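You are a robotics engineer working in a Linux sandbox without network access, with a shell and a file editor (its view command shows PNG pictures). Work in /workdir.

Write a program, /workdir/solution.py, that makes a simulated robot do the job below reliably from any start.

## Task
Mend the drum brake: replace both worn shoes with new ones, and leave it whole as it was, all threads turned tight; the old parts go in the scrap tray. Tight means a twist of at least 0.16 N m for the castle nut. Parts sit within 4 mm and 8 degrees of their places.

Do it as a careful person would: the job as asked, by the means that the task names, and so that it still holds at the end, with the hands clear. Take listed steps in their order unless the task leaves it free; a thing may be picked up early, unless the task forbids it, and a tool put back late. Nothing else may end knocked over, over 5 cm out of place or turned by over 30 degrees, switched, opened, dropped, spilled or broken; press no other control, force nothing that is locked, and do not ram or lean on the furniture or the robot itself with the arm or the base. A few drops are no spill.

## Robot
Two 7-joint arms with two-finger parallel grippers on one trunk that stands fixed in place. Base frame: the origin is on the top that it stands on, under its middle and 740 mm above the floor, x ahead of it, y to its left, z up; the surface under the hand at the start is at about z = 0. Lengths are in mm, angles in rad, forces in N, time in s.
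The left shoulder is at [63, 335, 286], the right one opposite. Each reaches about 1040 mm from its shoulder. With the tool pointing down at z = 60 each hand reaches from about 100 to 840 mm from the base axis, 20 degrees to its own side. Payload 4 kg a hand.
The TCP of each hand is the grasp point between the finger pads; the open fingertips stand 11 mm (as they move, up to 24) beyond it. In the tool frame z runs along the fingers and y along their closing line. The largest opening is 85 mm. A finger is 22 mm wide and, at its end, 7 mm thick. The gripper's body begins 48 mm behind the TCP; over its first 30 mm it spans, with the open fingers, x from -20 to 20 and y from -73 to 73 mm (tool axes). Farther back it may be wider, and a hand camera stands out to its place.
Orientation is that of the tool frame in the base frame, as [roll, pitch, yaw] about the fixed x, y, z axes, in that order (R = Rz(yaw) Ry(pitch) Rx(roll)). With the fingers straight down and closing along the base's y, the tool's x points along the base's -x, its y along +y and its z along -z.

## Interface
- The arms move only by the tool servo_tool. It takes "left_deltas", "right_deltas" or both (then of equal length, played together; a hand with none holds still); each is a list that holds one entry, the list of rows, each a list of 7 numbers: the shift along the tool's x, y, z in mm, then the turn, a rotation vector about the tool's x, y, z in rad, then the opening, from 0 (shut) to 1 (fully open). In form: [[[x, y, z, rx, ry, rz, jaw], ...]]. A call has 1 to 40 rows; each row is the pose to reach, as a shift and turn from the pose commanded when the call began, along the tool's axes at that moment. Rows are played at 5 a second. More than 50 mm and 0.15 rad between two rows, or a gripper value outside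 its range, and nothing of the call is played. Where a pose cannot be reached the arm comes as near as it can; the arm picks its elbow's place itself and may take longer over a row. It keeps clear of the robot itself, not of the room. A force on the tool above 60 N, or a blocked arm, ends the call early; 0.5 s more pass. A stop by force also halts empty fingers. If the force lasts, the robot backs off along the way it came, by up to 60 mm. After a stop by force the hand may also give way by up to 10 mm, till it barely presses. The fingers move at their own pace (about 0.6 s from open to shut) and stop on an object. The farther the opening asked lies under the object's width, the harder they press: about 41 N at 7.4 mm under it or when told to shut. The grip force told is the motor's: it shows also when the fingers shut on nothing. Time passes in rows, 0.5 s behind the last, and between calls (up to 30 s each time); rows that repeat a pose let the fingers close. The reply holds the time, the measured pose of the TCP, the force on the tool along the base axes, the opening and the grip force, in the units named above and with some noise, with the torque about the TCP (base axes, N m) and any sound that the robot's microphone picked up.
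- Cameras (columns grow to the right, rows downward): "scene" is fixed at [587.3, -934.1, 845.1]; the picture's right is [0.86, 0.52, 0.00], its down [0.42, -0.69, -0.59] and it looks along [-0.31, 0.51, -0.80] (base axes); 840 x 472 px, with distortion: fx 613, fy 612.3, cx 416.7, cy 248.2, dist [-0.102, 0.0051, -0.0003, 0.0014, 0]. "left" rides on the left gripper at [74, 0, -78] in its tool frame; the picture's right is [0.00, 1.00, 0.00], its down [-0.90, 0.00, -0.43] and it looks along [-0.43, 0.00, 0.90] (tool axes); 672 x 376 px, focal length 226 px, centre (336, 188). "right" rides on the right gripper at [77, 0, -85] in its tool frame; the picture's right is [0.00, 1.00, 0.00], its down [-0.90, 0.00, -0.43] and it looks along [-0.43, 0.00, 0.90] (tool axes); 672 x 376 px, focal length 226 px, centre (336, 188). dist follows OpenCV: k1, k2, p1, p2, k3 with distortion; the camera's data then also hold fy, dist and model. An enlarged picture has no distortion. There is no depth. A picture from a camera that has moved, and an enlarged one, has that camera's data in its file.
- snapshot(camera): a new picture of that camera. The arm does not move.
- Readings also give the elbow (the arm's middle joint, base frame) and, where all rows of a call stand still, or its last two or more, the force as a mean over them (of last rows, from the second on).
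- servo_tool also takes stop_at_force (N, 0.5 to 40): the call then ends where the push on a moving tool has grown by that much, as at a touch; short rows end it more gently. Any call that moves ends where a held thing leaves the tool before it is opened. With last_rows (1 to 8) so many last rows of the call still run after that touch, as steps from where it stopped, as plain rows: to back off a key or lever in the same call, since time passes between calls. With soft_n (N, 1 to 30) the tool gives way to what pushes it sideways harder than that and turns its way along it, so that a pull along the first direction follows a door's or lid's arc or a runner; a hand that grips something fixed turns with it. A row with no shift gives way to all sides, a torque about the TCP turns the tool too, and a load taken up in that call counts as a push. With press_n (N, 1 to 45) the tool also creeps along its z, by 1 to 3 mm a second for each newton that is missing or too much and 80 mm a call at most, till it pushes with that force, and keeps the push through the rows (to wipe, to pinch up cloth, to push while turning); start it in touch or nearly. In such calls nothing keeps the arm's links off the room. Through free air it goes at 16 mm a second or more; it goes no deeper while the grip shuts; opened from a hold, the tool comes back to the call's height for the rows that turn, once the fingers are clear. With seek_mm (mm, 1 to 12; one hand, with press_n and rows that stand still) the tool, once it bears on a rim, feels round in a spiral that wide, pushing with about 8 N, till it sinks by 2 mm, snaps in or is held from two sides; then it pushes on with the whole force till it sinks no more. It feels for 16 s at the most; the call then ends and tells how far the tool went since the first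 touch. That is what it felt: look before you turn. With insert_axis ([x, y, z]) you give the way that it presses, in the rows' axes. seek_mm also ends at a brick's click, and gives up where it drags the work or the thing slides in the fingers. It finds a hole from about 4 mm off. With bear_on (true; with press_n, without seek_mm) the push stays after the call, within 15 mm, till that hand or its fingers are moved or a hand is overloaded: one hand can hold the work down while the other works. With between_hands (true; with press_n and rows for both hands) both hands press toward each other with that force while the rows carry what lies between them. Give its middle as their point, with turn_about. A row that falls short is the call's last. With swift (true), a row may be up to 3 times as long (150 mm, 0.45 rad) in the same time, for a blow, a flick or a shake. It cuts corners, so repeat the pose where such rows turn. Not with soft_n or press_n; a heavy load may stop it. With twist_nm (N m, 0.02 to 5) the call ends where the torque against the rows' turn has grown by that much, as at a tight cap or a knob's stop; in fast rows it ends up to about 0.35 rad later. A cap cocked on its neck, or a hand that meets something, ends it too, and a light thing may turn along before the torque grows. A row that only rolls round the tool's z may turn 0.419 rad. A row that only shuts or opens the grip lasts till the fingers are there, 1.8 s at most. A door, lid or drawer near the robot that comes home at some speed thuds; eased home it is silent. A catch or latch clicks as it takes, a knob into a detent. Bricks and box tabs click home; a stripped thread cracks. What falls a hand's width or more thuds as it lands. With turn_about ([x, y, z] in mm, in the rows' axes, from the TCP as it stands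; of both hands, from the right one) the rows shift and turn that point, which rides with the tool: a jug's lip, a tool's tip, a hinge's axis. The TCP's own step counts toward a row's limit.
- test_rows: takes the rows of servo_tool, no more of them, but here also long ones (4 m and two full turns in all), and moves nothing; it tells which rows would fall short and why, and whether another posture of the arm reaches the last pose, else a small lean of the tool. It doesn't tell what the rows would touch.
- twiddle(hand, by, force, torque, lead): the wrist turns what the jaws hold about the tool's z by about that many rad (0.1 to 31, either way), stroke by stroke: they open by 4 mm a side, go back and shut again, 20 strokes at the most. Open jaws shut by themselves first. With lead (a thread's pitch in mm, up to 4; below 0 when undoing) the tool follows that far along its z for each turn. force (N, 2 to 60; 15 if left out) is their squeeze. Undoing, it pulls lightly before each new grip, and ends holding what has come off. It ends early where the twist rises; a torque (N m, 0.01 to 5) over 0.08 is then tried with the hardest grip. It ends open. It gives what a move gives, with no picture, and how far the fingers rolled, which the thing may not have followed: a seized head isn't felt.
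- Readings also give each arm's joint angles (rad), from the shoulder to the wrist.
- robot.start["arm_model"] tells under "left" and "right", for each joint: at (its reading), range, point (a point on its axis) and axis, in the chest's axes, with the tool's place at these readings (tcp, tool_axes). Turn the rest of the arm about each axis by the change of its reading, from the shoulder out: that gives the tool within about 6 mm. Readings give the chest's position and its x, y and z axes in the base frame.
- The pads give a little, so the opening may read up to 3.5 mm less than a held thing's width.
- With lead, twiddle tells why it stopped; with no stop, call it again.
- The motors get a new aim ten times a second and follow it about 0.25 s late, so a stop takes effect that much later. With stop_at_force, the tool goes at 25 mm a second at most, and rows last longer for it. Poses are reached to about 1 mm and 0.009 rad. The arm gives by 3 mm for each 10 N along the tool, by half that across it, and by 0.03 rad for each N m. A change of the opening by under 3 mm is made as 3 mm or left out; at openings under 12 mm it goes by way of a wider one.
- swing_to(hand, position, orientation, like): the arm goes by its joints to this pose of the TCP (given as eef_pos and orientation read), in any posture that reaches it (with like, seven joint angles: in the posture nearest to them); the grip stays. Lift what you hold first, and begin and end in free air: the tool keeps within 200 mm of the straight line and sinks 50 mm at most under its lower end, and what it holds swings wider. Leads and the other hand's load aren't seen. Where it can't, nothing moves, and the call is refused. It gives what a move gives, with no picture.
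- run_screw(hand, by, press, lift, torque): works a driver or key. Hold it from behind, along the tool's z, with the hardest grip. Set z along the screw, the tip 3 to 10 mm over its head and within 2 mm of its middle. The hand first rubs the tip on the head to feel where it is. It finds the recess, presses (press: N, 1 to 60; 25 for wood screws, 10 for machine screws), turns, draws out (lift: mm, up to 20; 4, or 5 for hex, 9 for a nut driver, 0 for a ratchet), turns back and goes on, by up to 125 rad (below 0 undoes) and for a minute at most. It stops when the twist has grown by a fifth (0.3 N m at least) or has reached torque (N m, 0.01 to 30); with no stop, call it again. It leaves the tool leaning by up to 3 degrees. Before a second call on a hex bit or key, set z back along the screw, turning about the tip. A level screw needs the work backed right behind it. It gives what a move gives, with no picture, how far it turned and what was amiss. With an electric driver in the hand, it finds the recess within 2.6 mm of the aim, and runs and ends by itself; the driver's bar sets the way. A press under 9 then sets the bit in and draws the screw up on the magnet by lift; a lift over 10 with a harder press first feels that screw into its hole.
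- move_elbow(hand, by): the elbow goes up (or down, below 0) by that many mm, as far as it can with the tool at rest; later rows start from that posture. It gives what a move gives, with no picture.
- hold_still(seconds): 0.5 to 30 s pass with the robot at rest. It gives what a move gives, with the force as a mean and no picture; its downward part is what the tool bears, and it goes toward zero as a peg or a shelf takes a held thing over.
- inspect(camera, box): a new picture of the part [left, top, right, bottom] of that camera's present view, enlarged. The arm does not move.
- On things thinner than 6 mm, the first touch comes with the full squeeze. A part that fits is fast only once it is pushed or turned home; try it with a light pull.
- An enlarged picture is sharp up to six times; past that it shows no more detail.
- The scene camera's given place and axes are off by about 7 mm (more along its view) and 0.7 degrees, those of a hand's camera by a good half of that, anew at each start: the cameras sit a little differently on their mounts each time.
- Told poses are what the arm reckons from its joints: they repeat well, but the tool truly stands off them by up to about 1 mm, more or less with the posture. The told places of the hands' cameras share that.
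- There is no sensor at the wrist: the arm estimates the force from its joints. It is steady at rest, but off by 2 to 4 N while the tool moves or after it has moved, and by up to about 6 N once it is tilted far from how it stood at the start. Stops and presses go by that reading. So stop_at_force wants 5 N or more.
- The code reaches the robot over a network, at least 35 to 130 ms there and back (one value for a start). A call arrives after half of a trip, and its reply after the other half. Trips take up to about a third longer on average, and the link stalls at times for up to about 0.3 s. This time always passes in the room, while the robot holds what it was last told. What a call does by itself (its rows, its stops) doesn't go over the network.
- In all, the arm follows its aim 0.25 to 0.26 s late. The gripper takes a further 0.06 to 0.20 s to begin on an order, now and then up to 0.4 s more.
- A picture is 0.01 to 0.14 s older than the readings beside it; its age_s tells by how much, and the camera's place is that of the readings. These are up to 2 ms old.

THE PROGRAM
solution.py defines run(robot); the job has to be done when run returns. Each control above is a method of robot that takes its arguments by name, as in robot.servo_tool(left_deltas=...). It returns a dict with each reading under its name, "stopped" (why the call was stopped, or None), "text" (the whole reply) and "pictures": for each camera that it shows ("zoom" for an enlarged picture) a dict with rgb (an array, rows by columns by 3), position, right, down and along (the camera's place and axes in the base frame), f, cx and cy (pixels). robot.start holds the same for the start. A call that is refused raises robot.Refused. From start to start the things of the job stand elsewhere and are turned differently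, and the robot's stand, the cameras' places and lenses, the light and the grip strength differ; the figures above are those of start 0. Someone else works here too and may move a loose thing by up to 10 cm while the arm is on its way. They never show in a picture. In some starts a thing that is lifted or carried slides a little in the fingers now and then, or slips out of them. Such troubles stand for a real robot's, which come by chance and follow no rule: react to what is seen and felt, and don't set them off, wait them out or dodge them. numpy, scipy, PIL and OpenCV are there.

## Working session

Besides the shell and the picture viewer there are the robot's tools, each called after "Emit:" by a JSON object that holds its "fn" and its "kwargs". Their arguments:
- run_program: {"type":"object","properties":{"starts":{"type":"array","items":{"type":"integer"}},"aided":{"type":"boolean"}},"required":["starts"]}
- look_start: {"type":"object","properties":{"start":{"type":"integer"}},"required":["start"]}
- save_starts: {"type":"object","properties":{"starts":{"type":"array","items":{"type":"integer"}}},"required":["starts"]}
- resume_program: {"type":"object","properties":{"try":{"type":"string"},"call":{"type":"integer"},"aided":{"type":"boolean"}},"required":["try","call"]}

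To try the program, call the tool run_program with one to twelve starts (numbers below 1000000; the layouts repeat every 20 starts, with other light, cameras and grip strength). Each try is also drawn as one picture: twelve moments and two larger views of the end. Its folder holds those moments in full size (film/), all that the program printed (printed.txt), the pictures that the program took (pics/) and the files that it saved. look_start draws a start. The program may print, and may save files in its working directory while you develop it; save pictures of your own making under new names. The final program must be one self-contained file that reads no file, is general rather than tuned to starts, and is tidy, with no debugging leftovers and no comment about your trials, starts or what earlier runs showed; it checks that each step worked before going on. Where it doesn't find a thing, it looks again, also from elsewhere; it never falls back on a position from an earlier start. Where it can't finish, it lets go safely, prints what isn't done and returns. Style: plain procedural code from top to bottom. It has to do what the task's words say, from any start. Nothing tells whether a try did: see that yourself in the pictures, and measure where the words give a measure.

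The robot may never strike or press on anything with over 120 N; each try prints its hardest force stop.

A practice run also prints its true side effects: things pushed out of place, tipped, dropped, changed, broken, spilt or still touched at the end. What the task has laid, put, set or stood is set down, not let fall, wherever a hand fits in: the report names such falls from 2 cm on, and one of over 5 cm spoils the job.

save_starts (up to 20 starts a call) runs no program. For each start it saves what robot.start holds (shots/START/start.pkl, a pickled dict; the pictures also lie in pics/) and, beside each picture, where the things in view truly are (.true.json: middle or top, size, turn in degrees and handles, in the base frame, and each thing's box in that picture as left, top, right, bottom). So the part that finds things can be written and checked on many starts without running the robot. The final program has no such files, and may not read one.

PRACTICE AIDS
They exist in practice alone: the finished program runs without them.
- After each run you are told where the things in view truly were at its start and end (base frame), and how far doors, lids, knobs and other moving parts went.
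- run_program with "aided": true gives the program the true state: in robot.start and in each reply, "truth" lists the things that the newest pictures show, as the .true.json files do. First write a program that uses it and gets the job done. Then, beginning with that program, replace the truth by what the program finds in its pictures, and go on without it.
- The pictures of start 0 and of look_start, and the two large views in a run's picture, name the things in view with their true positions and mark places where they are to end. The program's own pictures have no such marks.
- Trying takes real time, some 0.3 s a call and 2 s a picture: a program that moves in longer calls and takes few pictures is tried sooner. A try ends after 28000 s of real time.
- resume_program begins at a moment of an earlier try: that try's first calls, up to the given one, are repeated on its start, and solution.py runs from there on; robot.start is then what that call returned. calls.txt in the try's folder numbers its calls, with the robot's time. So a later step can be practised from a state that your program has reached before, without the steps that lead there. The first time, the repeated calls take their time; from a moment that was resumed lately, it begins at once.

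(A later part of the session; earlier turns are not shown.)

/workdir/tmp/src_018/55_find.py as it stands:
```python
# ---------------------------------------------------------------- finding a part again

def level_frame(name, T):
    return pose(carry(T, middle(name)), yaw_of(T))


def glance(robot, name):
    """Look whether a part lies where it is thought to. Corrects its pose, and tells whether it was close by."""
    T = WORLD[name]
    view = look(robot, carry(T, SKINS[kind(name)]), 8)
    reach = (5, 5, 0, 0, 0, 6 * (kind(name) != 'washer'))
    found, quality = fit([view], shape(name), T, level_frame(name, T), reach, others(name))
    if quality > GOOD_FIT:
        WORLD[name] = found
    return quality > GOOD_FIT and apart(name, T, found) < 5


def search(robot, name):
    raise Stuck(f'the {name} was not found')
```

```bash
cd /workdir && cat src/30_vis.py src/40_move.py
```

```text
# ---------------------------------------------------------------- pictures

GOOD_FIT = 0.5
CHANCE = 0.22


def make_view(picture, tool=None, opening=None):
    """A picture with its camera; a hand's picture also knows where the fingers were."""
    u, _, vt = np.linalg.svd(np.stack([picture['right'], picture['down'], picture['along']], 1))
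    told = pose(picture['position'])
    told[:3, :3] = u @ vt
    return dict(rgb=np.asarray(picture['rgb']), told=told, tool=tool, opening=opening, dist=picture.get('dist'),
                focal=np.array([picture['f'], picture.get('fy', picture['f'])]),
                centre=np.array([picture['cx'], picture['cy']]))


def camera_of(view):
    return view['told'] if view['tool'] is None else view['told'] @ STATE['hand mount']


def project(view, points):
    camera = camera_of(view)
    local = (np.asarray(points, float) - camera[:3, 3]) @ camera[:3, :3]
    flat = local[..., :2] / np.maximum(local[..., 2:], 1.0)
    if view['dist'] is not None:
        k1, k2, p1, p2, k3 = view['dist']
        x, y = flat[..., 0], flat[..., 1]
        r2 = np.minimum(x * x + y * y, 1.6)
        gain = 1 + r2 * (k1 + r2 * (k2 + r2 * k3))
        flat = np.stack([x * gain + 2 * p1 * x * y + p2 * (r2 + 2 * x * x),
                         y * gain + 2 * p2 * x * y + p1 * (r2 + 2 * y * y)], -1)
    return flat * view['focal'] + view['centre']


def sample(image, pixels):
    """The image's values at pixels of any shape."""
    flat = pixels.reshape(-1, 2).astype(np.float32)
    padded = np.resize(flat, (len(flat) // 512 + 1, 512, 2))
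    values = cv2.remap(image, padded, None, cv2.INTER_LINEAR, borderMode=cv2.BORDER_REPLICATE)
    values = values.reshape(len(padded) * 512, -1)
    return values[:len(flat)].reshape(*pixels.shape[:-1], values.shape[1])


def pixel_size(view, point):
    """How many mm one pixel covers at a point."""
    camera = camera_of(view)
    return float((np.asarray(point) - camera[:3, 3]) @ camera[:3, 2] / view['focal'][0])


def cover(view, clouds):
    """The pixels that the clouds of points cover, each taken as convex."""
    mask = np.zeros(view['rgb'].shape[:2], np.uint8)
    for points in clouds:
        cv2.fillConvexPoly(mask, cv2.convexHull(project(view, points).clip(-2e4, 2e4).astype(np.int32)), 255)
    return mask


def finger_mask(view):
    """The pixels that the hand's own fingers cover."""
    if 'fingers' not in view:
        solids = finger_solids(view['opening']) if view['tool'] is not None else []
        view['fingers'] = cover(view, [carry(view['tool'], skin([s], 100)) for s in solids])
    return view['fingers']


def unhidden(view, pixels):
    """Which pixels lie inside the picture and beside the fingers."""
    inside = ((pixels > 4) & (pixels < np.array(view['rgb'].shape[1::-1]) - 5)).all(-1)
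    return inside & (sample(finger_mask(view), pixels)[..., 0] == 0)


def in_sight(view, points, things):
    """Which points the camera sees past the fingers and past the things, given as (solids, pose)."""
    seen = unhidden(view, project(view, points))
    ways = camera_of(view)[:3, 3] - points
    ways /= np.linalg.norm(ways, axis=1, keepdims=True)
    steps = np.concatenate([[0.6, 1.2, 2, 3, 4.2, 5.5], np.arange(7, 40, 2.0), np.arange(42, 125, 4.0)])
    for solids, T in things:
        rays = points[seen, None] + ways[seen, None] * steps[:, None]
        seen[seen] = (distance(solids, carry(np.linalg.inv(T), rays)) > np.minimum(0.1 * steps - 0.2, 0.4)).all(1)
    return seen


def blur(image, width):
    return cv2.GaussianBlur(image, (0, 0), width).reshape(image.shape)


def shades(view):
    """The picture smoothed, and scaled so that edges in dark and in bright parts count alike."""
    if 'shades' not in view:
        view['shades'] = np.log(blur(view['rgb'].astype(np.float32), 0.9) + 45)
    return view['shades']


def suited(views, solids):
    """The pictures as they best show a part: a spring is told from everything else by being green."""
    if solids is not SPRING:
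        return views
    return [dict(view, shades=np.clip((shades(view)[..., 1:2] - shades(view)[..., ::2]).min(-1, keepdims=True), 0, 0.3))
            for view in views]


def slopes(image):
    return [cv2.Sobel(image, cv2.CV_32F, 1 - k, k, scale=0.125).reshape(image.shape) for k in (0, 1)]


def trace(view, solids, T, others=(), gap=None):
    """The visible edge points of a part in its own frame, with their normals in the picture."""
    size = pixel_size(view, T[:3, 3])
    eye = carry(np.linalg.inv(T), camera_of(view)[:3, 3])
    points, ways = edges(solids, eye, gap or max(0.8, 7 * size))
    here = project(view, carry(T, points))
    along = project(view, carry(T, points + 0.5 * ways)) - here
    length = np.linalg.norm(along, axis=1)
    keep = in_sight(view, carry(T, points), [(solids, T), *others]) & (length * size > 0.1)
    return dict(view=view, points=points[keep], normals=(along[keep] / length[keep, None])[:, ::-1] * [-1, 1], size=size)


def profiles(line, pixels, reach):
    """The edge strength across each traced point, at every pixel from -reach to reach."""
    normals = line['normals'][:, None, None]
    spots = pixels[:, None, None] + np.arange(-reach, reach + 1)[:, None, None] * normals \
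        + np.array([-1.5, 0, 1.5])[:, None] * normals[..., ::-1] * [1, -1]
    gx, gy = (sample(g, spots).mean(2) for g in slopes(shades(line['view'])))
    across = np.linalg.norm(gx * normals[:, 0, :, :1] + gy * normals[:, 0, :, 1:], axis=-1)
    sideways = np.linalg.norm(gx * normals[:, 0, :, 1:] - gy * normals[:, 0, :, :1], axis=-1)
    return np.maximum(across - 0.7 * sideways, 0)


def nearest_peaks(strength, width):
    """For each profile the offset of its most likely edge, and how clear that edge is."""
    reach = strength.shape[1] // 2
    middle, before, after = strength[:, 1:-1], strength[:, :-2], strength[:, 2:]
    offsets = np.arange(1 - reach, reach) + 0.5 * (after - before) / np.maximum(2 * middle - before - after, 1e-6)
    clear = np.where((middle >= before) & (middle > after), middle ** 2 / (middle ** 2 + 0.02 ** 2), 0)
    best = (clear * middle ** 0.3 * np.exp(-0.5 * (offsets / width) ** 2)).argmax(1)
    rows = np.arange(len(best))
    return np.where(clear[rows, best] > 0, offsets[rows, best], 0), clear[rows, best]


def sensitivity(lines, place, x):
    """Where place(x) draws the traced points, and how far each moves across its edge with each unknown."""
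    here = place(x)
    moved = [place(x + 0.02 * step) for step in np.eye(len(x))]
    return here, [np.stack([((m[k] - here[k]) * line['normals']).sum(1) / 0.02 for m in moved], 1)
                  for k, line in enumerate(lines)]


def sweep(lines, place, x, trials):
    """Of the trial steps from x, the one that lays the traced points best on edges."""
    here, rates = sensitivity(lines, place, x)
    total = np.zeros(len(trials))
    for line, pixels, rate in zip(lines, here, rates):
        if len(pixels):
            every = max(1, len(pixels) // 350)
            offsets = np.rint(rate[::every].astype(np.float32) @ trials.T.astype(np.float32)).astype(np.int32)
            reach = int(np.abs(offsets).max()) + 1
            strength = maximum_filter1d(profiles(line, pixels, reach)[::every], 1 + 2 * int(0.35 / line['size']), axis=1)
            strength = (strength / (strength + 0.04)).astype(np.float32)
            total += np.take_along_axis(strength, offsets + reach, 1).sum(0) * every
    return x + trials[total.argmax()]


def settle(lines, place, x, spread, widths=(1.0, 0.6, 0.4, 0.25, 0.25)):
    """Refine the unknowns x until the traced points lie on edges. Also gives the share of points that do."""
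    start, share = np.array(x, float), 0.0
    for width in widths:
        here, rates = sensitivity(lines, place, x)
        misses, clear, scales = [], [], []
        for line, pixels in zip(lines, here):
            scale = max(width / line['size'], 1.0 + width)
            offsets, quality = nearest_peaks(profiles(line, pixels, int(2.5 * scale) + 2), scale)
            misses.append(offsets / scale)
            clear.append(quality)
            scales.append(np.full(len(pixels), scale))
        misses, clear = np.concatenate(misses), np.concatenate(clear)
        if len(misses) < 12:
            return x, 0.0
        A, step = np.vstack(rates) / np.concatenate(scales)[:, None], np.zeros(len(x))
        for _ in range(5):
            weights = clear / (1 + ((misses - A @ step) / 0.6) ** 2) ** 2
            step = np.linalg.solve(A.T @ (A * weights[:, None]) + np.diag(1 / np.square(spread)),
                                   A.T @ (weights * misses) + (start - x) / np.square(spread))
        x = x + step
        share = float(np.mean(clear * (np.abs(misses - A @ step) < 1.0)))
    return x, share


def fit(views, solids, T, frame, reach, others=()):
    """Fit a part's pose to the pictures. reach bounds its three shifts and three turns, along the axes of frame."""
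    views, free = suited(views, solids), np.flatnonzero(reach)
    reach = np.array(reach, float)[free]

    def moved(x):
        step = np.zeros(6)
        step[free] = x
        return frame @ nudge(step) @ np.linalg.inv(frame) @ T

    def place(x):
        return [project(line['view'], carry(moved(x), line['points'])) for line in lines]

    x = np.zeros(len(free))
    lines = [trace(view, solids, T, others) for view in views]
    if sum(len(line['points']) for line in lines) < 12:
        return T, 0.0
    size = max(np.linalg.norm(carry(np.linalg.inv(frame) @ T, line['points']), axis=1).max(initial=1) for line in lines)
    steps = np.where(free < 3, 0.7, 0.7 * 57 / size)
    steps *= max(1, (np.prod(2 * (reach // steps) + 1) / 20000) ** (1 / len(free)))
    x = sweep(lines, place, x, lattice(reach, steps))
    lines = [trace(view, solids, moved(x), others) for view in views]
    x, share = settle(lines, place, x, reach)
    return moved(x), share


def best_of(pairs, key=1):
    return max(pairs, key=lambda pair: pair[key], default=(None, 0.0))


def ground_grid(centre, reach, grid, z=0.0):
    """Points of a level square round centre, indexed by their steps along y and x."""
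    steps = np.arange(-int(reach / grid), int(reach / grid) + 1) * grid
    return np.stack(np.broadcast_arrays(centre[0] + steps, centre[1] + steps[:, None], z), -1).astype(np.float32)


def edge_field(views, points):
    """How clearly the pictures show an edge at each point of a level grid, and twice its direction, as a complex number."""
    total, count = 0, 0
    for view in views:
        pixels = project(view, points)
        gx, gy = slopes(sample(shades(view), pixels))
        seen = unhidden(view, pixels)
        total = total + seen * ((gx + 1j * gy) ** 2).sum(-1) / ((gx * gx + gy * gy).sum(-1) + 0.04 ** 2)
        count = count + seen
    return (total / np.maximum(count, min(len(views), 2))).astype(np.complex64)


def edge_cells(solids, T, grid):
    """The grid cells of a part's edges as seen from above, each with one of twelve directions."""
    points, ways = edges(solids, carry(np.linalg.inv(T), 500 * UP), 2.5 * grid)
    ways = ways @ T[:3, :3].T
    bare = (distance(solids, points[:, None] + np.outer([1.5, 3, 6, 12, 24], T[2, :3])) > 0.05).all(1)
    cells = np.rint(np.column_stack([carry(T, points) / grid, np.arctan2(ways[:, 1], ways[:, 0]) / math.pi * 12 + 6])).astype(int)
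    cells[:, 2], cells[:, 3] = cells[:, 2].clip(0), cells[:, 3] % 12
    return np.unique(cells[bare & (np.abs(ways[:, 2]) < 0.75)], axis=0)


def spot(views, solids, poses, centre, reach, grid, rise=0.0, skip=None):
    """For each pose, where within reach of centre and up to rise higher the part matches best: (score, pose), best first.

    Edges on the bench or on known things do not count, nor do those far from both. A pose with few edges proves less.
    """
    views = [dict(view, shades=blur(shades(view), 0.35 * grid / pixel_size(view, centre))) for view in suited(views, solids)]
    models = [edge_cells(solids, T, grid) for T in poses]
    border, half, layers = np.abs(np.vstack(models)[:, :2]).max() + 1, int(reach / grid), int(rise / grid) + 1
    levels, size = np.unique(np.unique(np.vstack(models)[:, 2])[:, None] + np.arange(layers)), 2 * half + 1
    field = np.zeros((12, levels.max() + 1, size + 2 * border, size + 2 * border), np.int16)
    for level in levels[levels > 0]:
        points = ground_grid(centre, (half + border + 0.5) * grid, grid, level * grid)
        gap = np.minimum(gaps(points, 2 * border * grid, skip), level * grid)
        edge = edge_field(views, points) * (gap > 0.6 * grid) * (gap < 2 * border * grid)
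        field[:, level] = np.rint(60 * np.multiply.outer(np.exp(-1j * math.pi / 6 * np.arange(12)), edge).real)
    matches = []
    for T, cells in zip(poses, models):
        score = np.zeros((layers, size, size), np.int16)
        for x, y, z, direction in (cells + [border, border, 0, 0]).tolist():
            score += field[direction, z:z + layers, y:y + size, x:x + size]
        z, y, x = np.unravel_index(score.argmax(), score.shape)
        evidence = (score[z, y, x] / 60 - CHANCE * (len(cells) + 5)) / (max(map(len, models)) + 5)
        matches.append((CHANCE + evidence, shifted(T, centre * [1, 1, 0] + grid * np.array([x - half, y - half, z]))))
    return sorted(matches, key=lambda match: -match[0])


def refine(views, name, T, reach):
    """Fit a part among the known things, widely and then narrowly. A washer has no turn to find."""
    for share in (1, 0.4):
        bounds = share * np.array([*reach[:5], reach[5] * (name != 'washer')])
        T, quality = fit(views, shape(name), T, T @ pose(middle(name)) if reach[2] else pose(carry(T, middle(name))), bounds, others(name))
    return T, quality


def fit_matches(views, name, matches, reach, count, trust=1.0):
    """Fit a count of the likeliest matches of each tilt, two to a place at most. Gives (pose, quality + trust * score), best first."""
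    tried, fits = {}, []
    for score, T in matches:
        alike = tried.setdefault(round(tilt_of(T)), [])
        beside = [U for U in alike if np.linalg.norm(carry(U, middle(name)) - carry(T, middle(name))) < 15]
        if len(alike) < count and len(beside) < 2 and all(apart(name, T, U) > 0.25 * girth(name) for U in beside):
            alike.append(T)
            T, quality = refine(views, name, T, reach)
            fits.append((T, (quality + trust * score) * rests(name, T)))
    return sorted(fits, key=lambda pair: -pair[1])


# ---------------------------------------------------------------- moving the arm

SHOULDER = np.array([60.0, -330.0, 286.0])
HAND_LENGTH = 309.5
LEAST_STRETCH = 240.0
FINGERS_DOWN = pose(pitch=180)
HIGH = 320.0
ALOFT = 400.0
MAP_GRID = 2.0
HAND_CAMERA = pose((77, 0, -85), 90, 0, -25.5)


def note(reply):
    """Keep the readings of a reply."""
    STATE['tool'] = pose(reply['right_eef_pos'], *np.degrees(reply['right_orientation'])[::-1])
    STATE['width'] = reply['right_width']
    STATE['force'] = np.array(reply['right_ft_force'])
    STATE['foot turn'], STATE['wrist roll'] = np.degrees(reply['right_joint angles'])[[0, 6]]
    STATE['elbow'] = np.array(reply['right_elbow'])
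    return reply


def spin_between(A, B):
    """The part of the turn from A to B that is about the vertical."""
    change = B[..., :3, :3] @ A[:3, :3].T
    return np.degrees(np.arctan2(change[..., 1, 0] - change[..., 0, 1], change[..., 0, 0] + change[..., 1, 1]))


def bearing_of(points):
    """The direction from the shoulder to each point, as seen from above."""
    return np.degrees(np.arctan2(points[..., 1] - SHOULDER[1], points[..., 0] - SHOULDER[0]))


def wrist_of(T):
    return T[..., :3, 3] - HAND_LENGTH * T[..., :3, 2]


def posture(T):
    """The wrist's distance from the shoulder, and how far the hand is twisted from facing the arm's foot."""
    wrist = wrist_of(T)
    return np.linalg.norm(wrist - SHOULDER, axis=-1), wrap(spin_between(FINGERS_DOWN, T) - bearing_of(wrist) - 180)


def upright(position, twist):
    """The tool's pose with the fingers straight down and the hand twisted by that much."""
    return pose(position, bearing_of(position) + 180 + twist) @ FINGERS_DOWN


def lift(T, height, step):
    """Poses from T straight up or down to a height."""
    rise = height - T[2, 3]
    return [raised(T, by) for by in np.linspace(0, rise, int(abs(rise) / step) + 2)[1:]]


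def way(B, step, turn=8.0):
    """Poses from where the hand is to B. It turns the way round that keeps the wrist's roll within its range."""
    A = STATE['aim']
    spin = spin_between(A, B)
    lean = Rotation.from_matrix(pose(yaw=-spin)[:3, :3] @ B[:3, :3] @ A[:3, :3].T).as_rotvec(degrees=True)

    def poses(spin, count):
        return [pose(A[:3, 3] + t * (B[:3, 3] - A[:3, 3]), t * spin) @ nudge([0, 0, 0, *(t * lean)]) @ shifted(A, -A[:3, 3])
                for t in np.arange(count + 1) / count]

    rolls = np.unwrap([posture(T)[1] for T in poses(spin, 12)], period=360)
    spin -= 360 * round(rolls[-1] / 360) + 360 * round((STATE['wrist roll'] - rolls[0]) / 360)
    return poses(spin, math.ceil(max(np.linalg.norm(B[:3, 3] - A[:3, 3]) / step, math.hypot(spin, *lean) / turn, 1)))[1:]


def play(robot, path, **options):
    """Move the hand through the poses. Gives why it stopped early, or None."""
    path = path + path[-1:]
    for first in range(0, len(path), 20):
        rows = []
        for T in path[first:first + 20]:
            step = np.linalg.inv(STATE['aim']) @ T
            rows.append([*step[:3, 3].tolist(), *Rotation.from_matrix(step[:3, :3]).as_rotvec().tolist(), STATE['jaw'] / 85])
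        reply = note(robot.servo_tool(right_deltas=[rows], **options))
        STATE['aim'] = T
        if reply['stopped'] or 'out of reach' in reply['text']:
            STATE['aim'] = STATE['tool']
            return reply['stopped'] or 'out of reach'
    miss = np.linalg.inv(T) @ STATE['tool']
    trust = 0.4 if np.linalg.norm(miss[:3, 3]) < 2.5 else 1.0
    STATE['aim'] = T @ nudge(trust * np.array([*miss[:3, 3], *Rotation.from_matrix(miss[:3, :3]).as_rotvec(degrees=True)]))
    return None


def go(robot, T, step=40.0, **options):
    return play(robot, way(T, step), **options)


def rise_to(robot, height):
    """Lift the hand straight up, unless it is that high already."""
    if STATE['aim'][2, 3] < height:
        play(robot, lift(STATE['aim'], height, 15))


def tuck_in_left_arm(robot):
    """Draw the idle left hand straight in towards its foot, out of the right arm's way."""
    T = pose(robot.start['left_eef_pos'], *np.degrees(robot.start['left_orientation'])[::-1])
    foot = SHOULDER * [1, -1, 0]
    spoke = T[:3, 3] * [1, 1, 0] - foot
    shift = (foot + 300 * spoke / np.linalg.norm(spoke) + ALOFT * UP - T[:3, 3]) @ T[:3, :3]
    robot.servo_tool(left_deltas=[[[*(min(k / 14, 1) * shift).tolist(), 0, 0, 0, 1] for k in range(1, 17)]])


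def straighten(robot, place):
    """Take the hand high over a place, and swing the arm into its plain posture with the elbow up."""
    T = upright(place * [1, 1, 0] + ALOFT * UP, 0)
    rise_to(robot, ALOFT)
    if STATE['tool'][2, 3] > HIGH:
        go(robot, T, 20)
        try:
            note(robot.swing_to(hand='right', position=T[:3, 3].tolist(), like=[math.radians(bearing_of(place)), 0, 0, 1.6, 0, 1.5, 0],
                                orientation=Rotation.from_matrix(T[:3, :3]).as_euler('xyz').tolist()))
        except robot.Refused:
            note(robot.move_elbow(hand='right', by=300))
        STATE['aim'] = STATE['tool']


def set_jaw(robot, opening):
    """Open or shut the fingers, and give the opening that they come to."""
    STATE['jaw'] = float(np.clip(opening, 0, 85))
    play(robot, [STATE['aim']])
    return STATE['width']


def room(points, skip=None):
    """How far the points stay from the known things, from the bench and from what may stand beside it."""
    cells = np.rint((points[:, :2] - STATE['map'][0, 0, :2]) / MAP_GRID).astype(int).clip(0, len(STATE['map']) - 1)
    least = min(25.0, (points[:, 2] - STATE['heights'][cells[:, 1], cells[:, 0]]).min())
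    return gaps(points, least, skip).min() if least > 0 else least


def headroom(T):
    """How far a pose must rise for the hand and its load to pass freely, and for the arm to reach it."""
    points = hand_skin(round(STATE['width']))[::3]
    if STATE['held']:
        points = np.vstack([points, carry(np.linalg.inv(STATE['grip']), SKINS[kind(STATE['held'])])])
    points = carry(T, points)
    rise = max(0.0, 40 - points[:, 2].min())
    while (lack := 13 - room(points + rise * UP)) > 0 or posture(raised(T, rise))[0] < LEAST_STRETCH:
        rise += max(lack, 4)
    return rise


def travel(robot, goal):
    """Take the hand to a pose: up, round the arm's foot as low as is free, and down. Gives why it stopped, or None."""
    start, step = STATE['aim'], 12.0 if STATE['held'] else 20.0
    path = [start] + way(goal, step)
    spokes = np.array([T[:3, 3] - SHOULDER for T in path]) * [1, 1, 0]
    lengths = np.linalg.norm(spokes, axis=1, keepdims=True)
    bends = spokes * (np.linspace(lengths[0], lengths[-1], len(path)) / lengths - 1)
    path = [shifted(T, bend + (min(start[2, 3], goal[2, 3]) - T[2, 3]) * UP) for T, bend in zip(path, bends)]
    rises = np.array([headroom(T) for T in path])
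    rises[[0, -1]] = np.maximum(rises[[0, -1]], np.array([start[2, 3], goal[2, 3]]) - path[0][2, 3])
    path = [raised(T, (rises - step * np.abs(np.arange(len(path)) - k)).max()) for k, T in enumerate(path)]
    return play(robot, lift(start, path[0][2, 3], step) + path[:1] + path + path[-1:] * 2 + lift(path[-1], goal[2, 3], step))


def visit(robot, T):
    """Take the hand to a pose, or to the lowest free place above it. Gives why it stopped, or None."""
    bearing = bearing_of(wrist_of(STATE['aim']))
    if not STATE['held'] and abs(STATE['foot turn'] - bearing) > 100:
        straighten(robot, WORLD['brake'][:3, 3])
    elif abs((STATE['elbow'] - SHOULDER) @ unit(bearing + 90)) > 130:
        note(robot.move_elbow(hand='right', by=300))
        STATE['aim'] = STATE['tool']
    stopped = travel(robot, raised(T, headroom(T)))
    if stopped and not (STATE['held'] and STATE['width'] < 5):
        straighten(robot, WORLD['brake'][:3, 3])
        stopped = travel(robot, raised(T, headroom(T)))
    return stopped


def look(robot, points=None, margin=6.0):
    """A picture from the hand, enlarged so that it just shows the points."""
    box = [0, 0, 672, 376]
    if points is not None:
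        local = carry(np.linalg.inv(STATE['tool'] @ HAND_CAMERA @ STATE['hand mount']), np.reshape(points, (-1, 3)))
        depth = np.maximum(local[:, 2:], 20)
        pixels, border = local[:, :2] / depth * 226 + [336, 188], margin * 226 / depth
        low, high = (pixels - border).min(0), (pixels + border).max(0)
        half = np.array([336, 188]) * np.clip(((high - low) / [672, 376]).max(), 1 / 6, 1)
        middle = np.clip((low + high) / 2, half, [672, 376] - half)
        box = np.rint([*(middle - half), *(middle + half)]).astype(int).tolist()
    reply = robot.snapshot(camera='right') if box[2] - box[0] > 640 else robot.inspect(camera='right', box=box)
    picture = reply['pictures'].get('zoom') or reply['pictures']['right']
    return make_view(picture, STATE['tool'], STATE['width'])
```

```bash
cd /workdir && cat src/45_plan.py src/50_survey.py
```

```text
# ---------------------------------------------------------------- choosing a grip and a place

def grips(width, opening, places, pitches, depths, makeshift=0, rolls=(0,)):
    """Tool poses in a part's frame. The fingers close along each place's y, with their tips each depth past it.

    makeshift is the cost of a grip that serves only for a part that has fallen.
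    A part that is taken with a roll about its x turns by that much between the closing fingers.
    """
    held = [(place @ pose(yaw=turn) @ FINGERS_DOWN @ pose(pitch=pitch) @ pose((0, 0, depth - tip_reach(width))), 0.4 * rank)
            for place in places for turn in (0, 180) for pitch in pitches for rank, depth in enumerate(depths)]
    return [dict(pose=pose(roll=roll) @ T, held=T, width=width, opening=opening, makeshift=makeshift > 0,
                 cost=cost + makeshift * (1 + abs(roll) / 10)) for T, cost in held for roll in rolls]


ALL_ROUND = range(-180, 180, 15)
NUT_FLATS, NUT_CORNERS = ([pose((0, 0, 6), yaw) for yaw in range(first, 180, 60)] for first in (30, 0))
WASHER_RIM, DRUM_HUB = ([pose((0, 0, z), yaw) for yaw in range(0, 180, 15)] for z in (3, 46))
SPRING_COIL, SPRING_ENDS = ([pose((x, 0, 0), roll=roll) for x in places for roll in range(-90, 91, 45)]
                            for places in ((-16, -8, 0, 8, 16), (-29, -23, 23, 29)))
SPRING_LENGTH = [pose(roll=roll) @ pose((0, y, 0), 90) for roll in range(-120, 121, 15) for y in (-7, 0, 7)]
GRIPS = dict(
    nut=grips(24, 38, NUT_FLATS, [0], [4.5]) + grips(24, 36, NUT_FLATS, ALL_ROUND, [7, 4, 1, -2], 2)
    + grips(28, 38, NUT_CORNERS, ALL_ROUND, [7, 4, 1, -2], 2),
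    washer=grips(30, 42, WASHER_RIM, [0], [2]) + grips(30, 38, WASHER_RIM, ALL_ROUND, [7, 2, -1], 2),
    drum=grips(40, 58, DRUM_HUB, [-8, 0, 8], [8]) + grips(40, 54, DRUM_HUB, [-30, -15, 0, 15, 30], [6, 2], 2),
    spring=grips(12, 15.5, [pose((x, 0, 0)) for x in (-9, -7, 7, 9)], [-18, -14, 14, 18], [0.6], rolls=(-15, -11, 0, 11, 15))
    + grips(12, 15.5, [pose((x, 0, 0)) for x in (-8, 8)], [0], [2.5], rolls=(-15, -11, 0, 11, 15))
    + grips(12, 15.5, SPRING_COIL, [-30, -22, -15, 15, 22, 30], [2, 0.5], 2, range(-20, 21, 10))
    + grips(12, 15.5, SPRING_COIL, [-14, -7, 0, 7, 14], [3.5, 2], 2, range(-20, 21, 10))
    + grips(12, 15.5, SPRING_ENDS, [-14, -7, 0, 7, 14], [3.5, 2], 4, range(-20, 21, 10))
    + grips(78, 85, SPRING_LENGTH, [0], [4, 2.5], 6),
    shoe=grips(10, 18, [pose(56.3 * unit(a) + 14 * UP, a + 90) for a in (-12, 0, 12)], [-30, -24, -18, -9, 0, 9, 18, 24, 30], [2])
    + grips(10, 18, [pose(56.3 * unit(a) + 16 * UP, a + 90) for a in range(-20, 21, 10)], range(-70, 71, 10), [2], 2)
    + grips(26, 36, [pose(49 * unit(a) + 3 * UP, a + 90) for a in range(-50, 51, 10)], ALL_ROUND, [6, 1], 2)
    + grips(22, 32, [pose(56 * unit(a) + 11 * UP, a, 0, 90) for a in range(-60, 61, 10)], ALL_ROUND, [6, 1], 2))


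def strain(T, openings):
    """How awkward tool poses are for the arm; infinite where it cannot take them."""
    stretch, twist = posture(T)
    lean = np.degrees(np.arccos(np.clip(-T[..., 2, 2], -1, 1)))
    tips = T[..., 2, 3] + (tip_reach(openings) - 2) * T[..., 2, 2] - 11 * np.abs(T[..., 2, 0]) - (openings / 2 + 7) * np.abs(T[..., 2, 1])
    cost = (lean / 25) ** 2 + (twist / 110) ** 2 + (np.maximum(290 - stretch, 0) / 50) ** 2
    return np.where((stretch > LEAST_STRETCH) & (stretch < 700) & (lean < 48) & (np.abs(twist) < 150) & (tips > 0), cost, np.inf)


def tightness(T, grip, skip):
    """A cost for how narrowly the hand gets to a pose and away, along its fingers and straight up."""
    wide, shut = hand_skin(grip['opening']), hand_skin(grip['width'])
    least = min(room(carry(T, shut), skip[0]), room(carry(T, wide), skip[1])) + 0.7
    for back in (3, 10, 20, 32, 46, 60):
        if least > 0.9:
            least = min(least, room(carry(T, wide - back * UP), skip[1]), room(carry(T, shut) + back * UP, skip[0]))
    return 1.5 * max(4 - least, 0) + 0.1 * max(10 - least, 0) if least > 0.9 else np.inf


def blocked(poses, openings):
    """A quick test of many tool poses: which put some point of the open hand inside a thing."""
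    free = np.ones(len(poses), bool)
    for opening, every in itertools.product(np.unique(openings), (101, 19)):
        rows = np.flatnonzero(free & (openings == opening))
        points = hand_skin(opening)[::every] @ poses[rows, :3, :3].transpose(0, 2, 1) + poses[rows, None, :3, 3]
        free[rows] = gaps(points, 1).min(1) > 0.2
    return ~free


def likely_grips(name, choice):
    """Those of the grips that the arm can take on a part and that pass the quick test, with their costs."""
    poses, openings = WORLD[name] @ np.array([grip['pose'] for grip in choice]), np.array([grip['opening'] for grip in choice])
    costs = strain(poses, openings)
    usable = np.flatnonzero(np.isfinite(costs))
    usable = usable[~blocked(poses[usable], openings[usable])]
    return [choice[k] for k in usable], costs[usable]


def takeable(name, choice):
    return any(np.isfinite(tightness(WORLD[name] @ grip['pose'], grip, (name, None))) for grip in likely_grips(name, choice)[0])


def plan(name, goals, choice):
    """The best of the grips and goals for moving a part, or None. goals are (cost, pose). A held part has but one grip."""
    choice, costs = likely_grips(name, choice) if name in WORLD else (choice, 0)
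    if not goals or not choice:
        return None
    held, openings, extra = (np.array([grip[key] for grip in choice]) for key in ('held', 'opening', 'cost'))
    totals = np.array([cost + costs + extra + strain(goal @ held, openings) for cost, goal in goals])
    taking, best, least, checks = {} if name in WORLD else {0: 0}, None, np.inf, 1500
    for flat in np.argsort(totals, axis=None):
        row, column = divmod(flat, len(choice))
        if totals[row, column] >= least or checks <= 0:
            break
        grip, goal = choice[column], goals[row][1]
        if column not in taking:
            taking[column], checks = tightness(WORLD[name] @ grip['pose'], grip, (name, None)), checks - 1
        if totals[row, column] + taking[column] < least:
            total, checks = totals[row, column] + taking[column] + tightness(goal @ grip['held'], grip, (name, name)), checks - 1
            if total < least - 0.3:
                best, least, checks = (grip, goal), total, min(checks, 100)
    return best


def off_kept_place(name, points):
    """How far the points lie from the place on the bench that is kept free for the drum."""
    if name == 'drum' or STATE['kept place'] is None:
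        return np.inf
    return np.linalg.norm((points - STATE['kept place'])[:, :2], axis=1) - girth('drum')


def free_places(name, count):
    """Places on bare bench with room for a part, as (cost, point): near it, and far from edges and other things."""
    points = STATE['map'][::6, ::6].reshape(-1, 3).astype(float)
    margin = STATE['inland'][::6, ::6].ravel() - girth(name)
    gap = np.minimum(gaps(points + 5 * UP, girth(name) + 40, name), off_kept_place(name, points)) - girth(name)
    here = carry(WORLD[name] if name in WORLD else held_pose(), middle(name))
    costs = np.linalg.norm((points - here)[:, :2], axis=1) / 100 \
        + np.maximum(60 - margin, 0) / 25 + np.maximum(30 - margin, 0) / 5 + np.maximum(38 - gap, 0) / 10 \
        + np.maximum(np.abs(np.linalg.norm((points - SHOULDER)[:, :2], axis=1) - 430) - 140, 0) / 30
    lack = np.maximum(8 - margin, 12 - gap).clip(0)
    costs += np.where(lack > girth(name) - np.ptp(SKINS[kind(name)], axis=0)[:2].min() / 2, np.inf, lack / 4)
    places = []
    while len(places) < count and np.isfinite(costs.min()):
        places.append((costs.min(), points[costs.argmin()]))
        costs[np.linalg.norm(points - places[-1][1], axis=1) < 30] = np.inf
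    return places


def lies_free(name, T, spare=0.0):
    """Whether a part lies on the bench with room round it."""
    points = carry(T, SKINS[kind(name)])
    return points[:, 2].min() < 3 and min(room(points + 12 * UP, name), np.min(off_kept_place(name, points)) - 3) > 5 + spare


def bench_goals(name):
    """Upright poses for a part on the bench. A rolled spring is let go just over it, turned so that it tips towards flat."""
    ways = [(0, 0, 0)] + [(4, 6.5, 7), (45, 0, 20), (49, 6.5, 27), (90, 0, 40)] * (kind(name) == 'spring')
    return [(cost + extra, standing(name, pose(yaw=yaw, roll=side), place + height * UP))
            for cost, place in free_places(name, 8) for yaw in range(0, 360, 30) if lies_free(name, standing(name, pose(yaw=yaw), place), 3)
            for roll, height, extra in ways for side in {roll, -roll}]


def in_tray(T):
    """Whether a shoe in that pose lies in the tray."""
    points = carry(np.linalg.inv(WORLD['tray']) @ T, SKINS['shoe'])
    return (np.abs(points[:, :2]) < [85, 80]).all() and points[:, 2].min() < 33


def tray_goals(name):
    """Poses for a shoe in the tray, the ones off its middle first so that another finds room."""
    goals = []
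    for x, y, yaw in itertools.product(range(-45, 46, 15), range(-45, 46, 15), range(0, 360, 30)):
        T = WORLD['tray'] @ standing(name, pose(yaw=yaw), np.array([x, y, 4.0]))
        points = carry(np.linalg.inv(WORLD['tray']) @ T, SKINS['shoe'])
        if (np.abs(points[:, :2]) < [75, 70]).all():
            crowded = room(carry(T, SKINS['shoe']) + 6 * UP, name) < 5
            goals.append((8 * crowded - math.hypot(x, y) / 15, raised(T, 27 * crowded)))
    return goals


def allows(name, T, grip, key):
    """Whether the hand can be at a part in that pose, with the grip as it is taken ('pose') or as it is then 'held'."""
    return np.isfinite(strain(T @ grip[key], grip['opening'])) and np.isfinite(tightness(T @ grip[key], grip, (name, name)))


def regrip_plan(name, goals):
    """A move to the bench after which a part can be taken to one of the goals, or at least lies nearer to upright."""
    fitting = [grip for grip in GRIPS[kind(name)] if not grip['makeshift'] and any(allows(name, T, grip, 'held') for _, T in goals[:14])]
    places, turn = bench_goals(name), shifted(WORLD[name], -WORLD[name][:3, 3])
    handy = [(cost, T) for cost, T in places if tilt_of(T) > 1 or any(allows(name, T, grip, 'pose') for grip in fitting)]
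    tipped = [nudge([0, 0, 0, *(angle * unit(axis))]) @ turn for axis in range(0, 360, 15) for angle in (30, 45, 60, 75)]
    tipped = sorted((T for T in tipped if tilt_of(T) < tilt_of(turn) - 15), key=tilt_of)[:24]
    return plan(name, handy, GRIPS[kind(name)]) or plan(name, [
        (cost + tilt_of(T) / 6, standing(name, pose(yaw=yaw) @ T, place))
        for cost, place in free_places(name, 3) for T in tipped for yaw in range(0, 360, 45)], GRIPS[kind(name)])


# ---------------------------------------------------------------- the first look round

CLOSED_BRAKE = PLATE + [dict(s, z=(s['z'][0] + STACK['drum'], s['z'][1] + STACK['drum'])) for s in DRUM[:3]]


def turns(period, step, z=0.0):
    return [pose((0, 0, z), yaw) for yaw in np.arange(0, period, step)]


def calibrate(views, T):
    """Find how the hand camera sits on its mount, and the brake with its drum, washer and nut. Gives the fit's quality."""
    seen = [fit([view], CLOSED_BRAKE, T, T, (14, 14, 12, 0, 0, 3))[0] for view in views]
    A = np.vstack([np.hstack([-view['told'][:3, :3], np.eye(3, 2)]) for view in views])
    misses, weights = np.concatenate([U[:3, 3] - T[:3, 3] for U in seen]), np.ones(len(A))
    for _ in range(6):
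        x = np.linalg.lstsq(A * weights[:, None], misses * weights, rcond=None)[0]
        weights = 1 / np.hypot(1.5, misses - A @ x)
    STATE['hand mount'] = STATE['hand mount'] @ pose(x[:3])
    WORLD['brake'] = shifted(T, (*x[3:], 0)) @ pose(yaw=np.median([yaw_of(np.linalg.inv(T) @ U) for U in seen]))
    for name, z in STACK.items():
        WORLD[name] = WORLD['brake'] @ pose((0, 0, z))
    names = ['brake', *STACK]
    for widths in ((2, 1.3, 0.8, 0.5), (0.6, 0.4, 0.25, 0.25)):
        for name, period in (('drum', 72), ('nut', 60)):
            WORLD[name] = best_of(fit(views, shape(name), WORLD[name] @ U, WORLD[name], (0, 0, 0, 0, 0, 8), others(name))
                                  for U in turns(period, 12))[0]
        mount, brake = STATE['hand mount'], WORLD['brake']
        lines = [dict(trace(view, shape(name), WORLD[name], others(name)), pose=np.linalg.inv(brake) @ WORLD[name])
                 for view in views for name in names]

        def place(x):
            STATE['hand mount'] = mount @ nudge(x[:6])
            return [project(line['view'], carry(brake @ pose(x[6:9], x[9]) @ line['pose'], line['points'])) for line in lines]

        x, share = settle(lines, place, np.zeros(10), np.array([3, 3, 3, 0.6, 0.6, 0.6, 3, 3, 0.03, 2]), widths)
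        place(x)
        for name in names:
            WORLD[name] = brake @ pose(x[6:9], x[9]) @ np.linalg.inv(brake) @ WORLD[name]
    return share


def find_leaflet(views):
    """Find the leaflet that stands facing the brake, by its face being brighter just inside its rim than just outside."""
    rim = [((x, 0), (0, 18)) for x in range(-180, 181, 40)] + [((210 * k, y), (-18 * k, 0)) for k in (1, -1) for y in range(30, 200, 30)]
    pairs = carry(pose((0, -96.5, 0), roll=60), [[[*np.add(at, k * np.array(step)), 0] for k in (1, -1)] for at, step in rim])
    places, matches = lattice((350, 170, 0), (14, 14, 1)) + (0, 330, 0), []
    for yaw in range(0, 360, 5):
        turned, contrast = pose(WORLD['brake'][:3, 3], yaw), 0
        for view in views:
            pixels = project(view, carry(turned, places[:, None, None] + pairs))
            shade = sample(shades(view)[..., 2], pixels)[..., 0]
            contrast = contrast + (unhidden(view, pixels).all(-1) * (shade[..., 0] - shade[..., 1]).clip(-0.4, 0.4)).sum(1)
        matches.append((contrast.max(), turned @ pose(places[contrast.argmax()])))
    T, quality = best_of(refine(views, 'leaflet', T, (20, 20, 0, 0, 0, 5)) for _, T in sorted(matches, key=lambda match: -match[0])[:20])
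    if quality > GOOD_FIT:
        WORLD['leaflet'] = T


def map_bench(views):
    """Bare bench is where the wood's grain in two pictures agrees. Beyond it anything may stand, the taller the farther."""
    points, grains = ground_grid(WORLD['brake'][:3, 3], 480, MAP_GRID), []
    for view in views:
        pixels = project(view, points)
        image, seen = sample(shades(view), pixels).mean(-1), unhidden(view, pixels)
        grain = blur(image, 0.6) - blur(image, 2)
        grains.append((seen * grain / np.sqrt(blur(grain * grain, 2) + 1e-5), seen))
    bench = np.any([(blur(a * b, 7) > 0.4 * np.sqrt(blur(a * a, 7) * blur(b * b, 7) + 1e-3)) & sees_a & sees_b
                    for (a, sees_a), (b, sees_b) in itertools.combinations(grains, 2)], 0)
    patches = label(bench | (gaps(points + 3 * UP, 30) < 28))[0]
    bench = patches == patches[len(points) // 2, len(points) // 2]
    STATE.update(map=points, inland=distance_transform_edt(np.pad(bench, 1))[1:-1, 1:-1] * MAP_GRID,
                 heights=np.minimum(2.5 * MAP_GRID * distance_transform_edt(~bench), 290))


def find_brake(robot):
    """Look at the brake from all round, from high up and from close by. Gives the wide pictures."""
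    first = [make_view(robot.start['pictures']['scene']), make_view(robot.start['pictures']['right'], STATE['tool'], 85)]
    set_jaw(robot, 0)
    for bearing in (0, -40, 40, -80):
        score, T = best_of((spot([view], CLOSED_BRAKE, turns(90, 5), SHOULDER + (250, 0, 0), 450, 3)[0] for view in first), 0)
        if score > 0.31:
            centre, wide, near = T[:3, 3], [], []
            straighten(robot, centre)
            for twist in (-135, -45, 45, 135):
                go(robot, upright(centre + HIGH * UP, twist) @ pose((100, 0, 0)))
                wide.append(look(robot))
            score, T = spot(wide, CLOSED_BRAKE, turns(90, 3), centre, 50, 2)[0]
        if score > 0.28:
            centre = T[:3, 3]
            go(robot, upright(centre + HIGH * UP, 135))
            for twist, side in ((135, 35), (45, -35), (-45, 35), (-135, -35)):
                go(robot, upright(centre + 180 * UP, twist) @ pose((-10, side, 0)))
                near.append(look(robot, centre + 70 * UP, 85))
            if calibrate(near + wide, T) > 0.5:
                return wide
            STATE['hand mount'] = np.eye(4)
        straighten(robot, SHOULDER + 350 * unit(bearing))
        go(robot, STATE['aim'] @ pose(yaw=90))
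        first = [look(robot), make_view(robot.snapshot(camera='scene')['pictures']['scene'])]
    raise Stuck('the brake was not found')


def find_standing(views, name, centre, reach):
    """Find the tray or a shoe that stands upright on the bench within reach of centre. Tells whether it is there."""
    matches = spot(views, shape(name), turns(PERIOD[kind(name)], 5), centre, reach, 2.5, skip=name)
    T, score = fit_matches(views, name, matches, (5, 5, 0, 0, 0, 10), 6)[0]
    if score > (0.95 if name == 'tray' else 0.8):
        WORLD[name] = T
    return WORLD.get(name) is T


def survey(robot):
    """Find the brake, the scrap tray, the two new shoes and the bare bench."""
    WORLD['arm'] = pose(SHOULDER * [1, 1, 0])
    tuck_in_left_arm(robot)
    views = find_brake(robot)
    find_leaflet(views)
    centre = WORLD['brake'][:3, 3]
    for bearing in (45, 135, 225, 315):
        if all([name in WORLD or find_standing(views, name, centre, 430) for name in ('tray', *NEW_SHOES)]):
            STATE['first views'], STATE['first world'] = views[:4], dict(WORLD)
            return map_bench(views)
        rise_to(robot, HIGH)
        for twist in (-90, 90):
            go(robot, upright(centre + 130 * unit(bearing) + HIGH * UP, twist))
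            views.append(look(robot))
    raise Stuck('the scrap tray or a new shoe was not found')


def inner_parts(brake):
    """Where the worn shoes and the springs belong on a brake."""
    return {f'{which} {name}': brake @ pose(yaw=yaw) @ pose(place) for which, yaw in (('first', 0), ('second', 180))
            for name, place in (('worn shoe', (0, 0, 45)), ('spring', (0, 30.2, 66)))}


def look_inside(robot):
    """Find which way round the shoes and springs lie in the open brake."""
    brake, views = WORLD['brake'], []
    for twist in (-45, 45, 135, -135):
        visit(robot, upright(brake[:3, 3] + 165 * UP, twist) @ pose((-25, 0, 0)))
        views.append(look(robot, brake[:3, 3] + 60 * UP, 70))
        trials = []
        for turned in (brake, brake @ pose(yaw=90)):
            WORLD.update(inner_parts(turned), brake=turned)
            fits = {name: fit(views, shape(name), T, T, (3, 3, 0, 0, 0, 3), others(name)) for name, T in inner_parts(turned).items()}
            good = {name: T for name, (T, quality) in fits.items() if quality > GOOD_FIT}
            trials.append(({'brake': turned, **inner_parts(turned), **good}, np.mean([q for _, q in fits.values()])))
        found, quality = best_of(trials)
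        WORLD.update(found)
        if quality > GOOD_FIT:
            return
    raise Stuck('the shoes and springs were not found in the brake')
```

```bash
cd /workdir && cat src/55_find.py
```

```text
# ---------------------------------------------------------------- finding a part again

GREATEST_TILT = dict(nut=180, washer=90, drum=60, spring=90, shoe=180)
PERIOD = dict(nut=60, washer=5, drum=72, spring=180, shoe=360, tray=180)
HUNT_REACH = 110.0


def glance(robot, name):
    """Look whether a part lies as and about where it is thought to, and if so correct its pose."""
    view = look(robot, carry(WORLD[name], SKINS[kind(name)]), 8)
    T, quality = refine([view], name, WORLD[name], (5, 5, 0, 0, 0, 6))
    tilted, if_tilted = refine([view], name, T, (3, 3, 4, 8, 8, 3))
    if quality > GOOD_FIT and (quality > if_tilted - 0.2 or apart(name, T, tilted) < 2.5):
        WORLD[name] = T
    return WORLD[name] is T


def look_round(robot, point, side, points, margin):
    """Four pictures of the points, taken with the hand over a point but stepped aside in turn."""
    for hub, least, most in ((WORLD['brake'][:3, 3], 0, 280), (SHOULDER, 205, 580)):
        spoke = (point - hub) * [1, 1, 0]
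        length = max(np.linalg.norm(spoke), 1)
        point = point + spoke * (np.clip(length, least, most) / length - 1)
    views = []
    for twist in sorted((-135, -45, 45, 135), reverse=bool(STATE['wrist roll'] > 0)):
        visit(robot, upright(point, twist) @ pose((-30, side, 0)))
        views.append(look(robot, points, margin))
    return views


@functools.cache
def all_turns(part):
    """Every way that a kind of part may be turned, in steps."""
    return [pose(yaw=yaw, pitch=tilt) @ pose(yaw=spin) for tilt in range(0, GREATEST_TILT[part] + 1, 15)
            for yaw in np.linspace(0, 360, max(1, round(24 * unit(tilt)[1])), endpoint=False)
            for spin in range(0, PERIOD[part], 15 if tilt % 180 else 5)]


def dark_places(views, centre, top):
    """Where the nut may lie: just over some surface, and darker than its surroundings in every picture."""
    points = np.stack([ground_grid(centre, HUNT_REACH + 20, 2.5, z) for z in np.arange(7, top + 14, 3)], 2)
    darkness = []
    for view in views:
        pixels = project(view, points)
        shade = blur(sample(shades(view).mean(-1), pixels)[..., 0], 0.8)
        body, ring = (np.sort([np.roll(shade, np.rint(radius * unit(a)[:2]).astype(int), (0, 1)) for a in range(0, 360, 30)], 0)
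                      for radius in (3.4, 7.6))
        darkness.append(np.where(unhidden(view, pixels), ring[2:7].mean(0) - body[4:10].mean(0), 0.1).clip(-0.1, 0.4))
    gap = np.minimum(gaps(points, 20, 'nut'), points[..., 2])
    borne = (np.abs(gap - 10) < 5) & (np.gradient(gap, 3, axis=2) > 0.7)
    return peaks(points[8:-8, 8:-8], (np.sort(darkness, 0)[:3].mean(0) * borne)[8:-8, 8:-8], 25)


def peaks(points, scores, spacing):
    """The three points with the best scores that lie some way apart."""
    points, scores, best = np.reshape(points, (-1, 3)).astype(float), np.ravel(scores).astype(float), []
    while len(best) < 3 and scores.max() > 0:
        best.append(points[scores.argmax()])
        scores[np.linalg.norm(points - best[-1], axis=1) < spacing] = 0
    return best


def likely_places(views, name, centre, top):
    """Where the middle of a part may be, round centre and on things up to the height top."""
    if name == 'nut':
        return dark_places(views, centre, top)
    poses = [standing(name, turn, np.zeros(3)) for turn in all_turns(kind(name))]
    matches = spot(views, shape(name), poses, centre, HUNT_REACH, np.clip(girth(name) / 20, 1.8, 3), top + 3, name)
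    fits = fit_matches(views, name, matches, (3, 3, 3, 9, 9, 9), 3)
    return peaks([carry(T, middle(name)) for T, _ in fits], [score - 0.6 for _, score in fits], 12)


def identify(views, name, place):
    """How a part lies whose middle is about at a place, and the quality of that fit."""
    poses = [shifted(turn, (place[2] - 8) * UP - carry(turn, middle(name))) for turn in all_turns(kind(name))]
    matches = spot(views, shape(name), poses, place, 9, np.clip(girth(name) / 30, 0.9, 2), 16, name)
    T, quality = fit_matches(views, name, matches, (2, 2, 2, 9, 9, 9), 2, 0)[0]
    level, if_level = refine(views, name, grounded(name, levelled(T)), (2, 2, 0, 0, 0, 3))
    return grounded(name, level if tilt_of(T) < 20 and if_level > quality - 0.08 else T), quality


def examine(robot, name, place):
    """Look closely from four sides whether a part lies at a place, in whatever way, and if so note its pose."""
    size, thought = girth(name), WORLD[name]
    WORLD[name] = shifted(thought, place - carry(thought, middle(name)))
    T, quality = identify(look_round(robot, place + (65 + size) * UP, 40, place, size + 14), name, place)
    alike = [T @ pose(yaw=spin) for spin in range(0, 360, 72 if name == 'drum' else 360)]
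    WORLD[name] = min(alike, key=lambda U: abs(wrap(yaw_of(U) - yaw_of(thought)))) if quality > GOOD_FIT else thought
    return quality > GOOD_FIT


def hunt(robot, name, centre):
    """Look for a part round a place, however it lies and on whatever. Tells whether it is there."""
    centre, size = centre * [1, 1, 0], girth(name)
    known = np.vstack([carry(T, SKINS[kind(other)]) for other, T in WORLD.items() if other not in (name, 'arm', 'leaflet')])
    ground = np.vstack([[centre + (HUNT_REACH + size) * unit(a) for a in range(0, 360, 30)],
                        known[np.linalg.norm((known - centre)[:, :2], axis=1) < HUNT_REACH + size]])
    views = look_round(robot, centre + (150 + size) * UP, 70, ground, 12)
    return any(examine(robot, name, place) for place in likely_places(views, name, centre, ground[:, 2].max()))


def changed_places(robot, name):
    """The places on the bench that differ most from the first pictures, apart from where known things are or were."""
    points, total, count = STATE['map'] + 5 * UP, 0, 0
    things = [*STATE['first world'].items(), *(item for item in WORLD.items() if item[0] != name)]
    for before in STATE['first views']:
        visit(robot, before['tool'])
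        now = look(robot)
        covered = cover(now, [carry(T, SKINS[kind(thing)]) for thing, T in things])
        pixels = project(now, points)
        seen = unhidden(now, pixels) & (sample(cv2.dilate(covered, np.ones((5, 5))), pixels)[..., 0] == 0)
        change = (sample(shades(now), pixels) - sample(shades(before), project(before, points))) * seen[..., None]
        total = total + seen * np.sqrt(blur(np.linalg.norm(blur(change, 1.5) - blur(change, 10), axis=-1), 3))
        count = count + seen
    return peaks(points, total / (count + 0.5) * (STATE['heights'] < 100) * (np.linalg.norm((points - SHOULDER)[..., :2], axis=-1) > 130), 100)


def search(robot, name):
    """Find a part that does not lie as it was thought to: just there, there about, where the bench has changed, or on the larger things."""
    last, STATE['jaw'] = carry(WORLD[name], middle(name)), 0.0
    if (rests(name, WORLD[name]) and examine(robot, name, last)) or hunt(robot, name, last):
        return
    if name == 'nut' and examine(robot, name, carry(WORLD['brake'], 122 * UP)):
        return
    places = changed_places(robot, name) + [WORLD[other][:3, 3] for other in ('brake', 'drum', 'tray') if other in WORLD]
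    if not any(hunt(robot, name, place) for place in places):
        raise Stuck(f'the {name} was not found')


def search_tray(robot):
    """Find the tray again from higher up. What lay in it has moved along."""
    before = WORLD['tray']
    inside = {name: WORLD.pop(name) for name in WORN_SHOES if name in WORLD and in_tray(WORLD[name])}
    if not any(find_standing(look_round(robot, before[:3, 3] + height * UP, 60, None, 0), 'tray', before[:3, 3], 200) for height in (200, HIGH)):
        raise Stuck('the scrap tray was not found')
    after = min((WORLD['tray'] @ pose(yaw=turn) for turn in (0, 180)), key=lambda T: apart('tray', T, before))
    WORLD.update({name: after @ np.linalg.inv(before) @ T for name, T in inside.items()})


def find(robot, name):
    """Look at a part from above, and search for it if it is not there."""
    point = carry(WORLD[name], middle(name))
    visit(robot, upright(point + (75 + girth(name) / 2) * UP, np.clip(posture(STATE['aim'])[1], -135, 135)) @ pose((-30, 0, 0)))
    if not glance(robot, name):
        search(robot, name)
```

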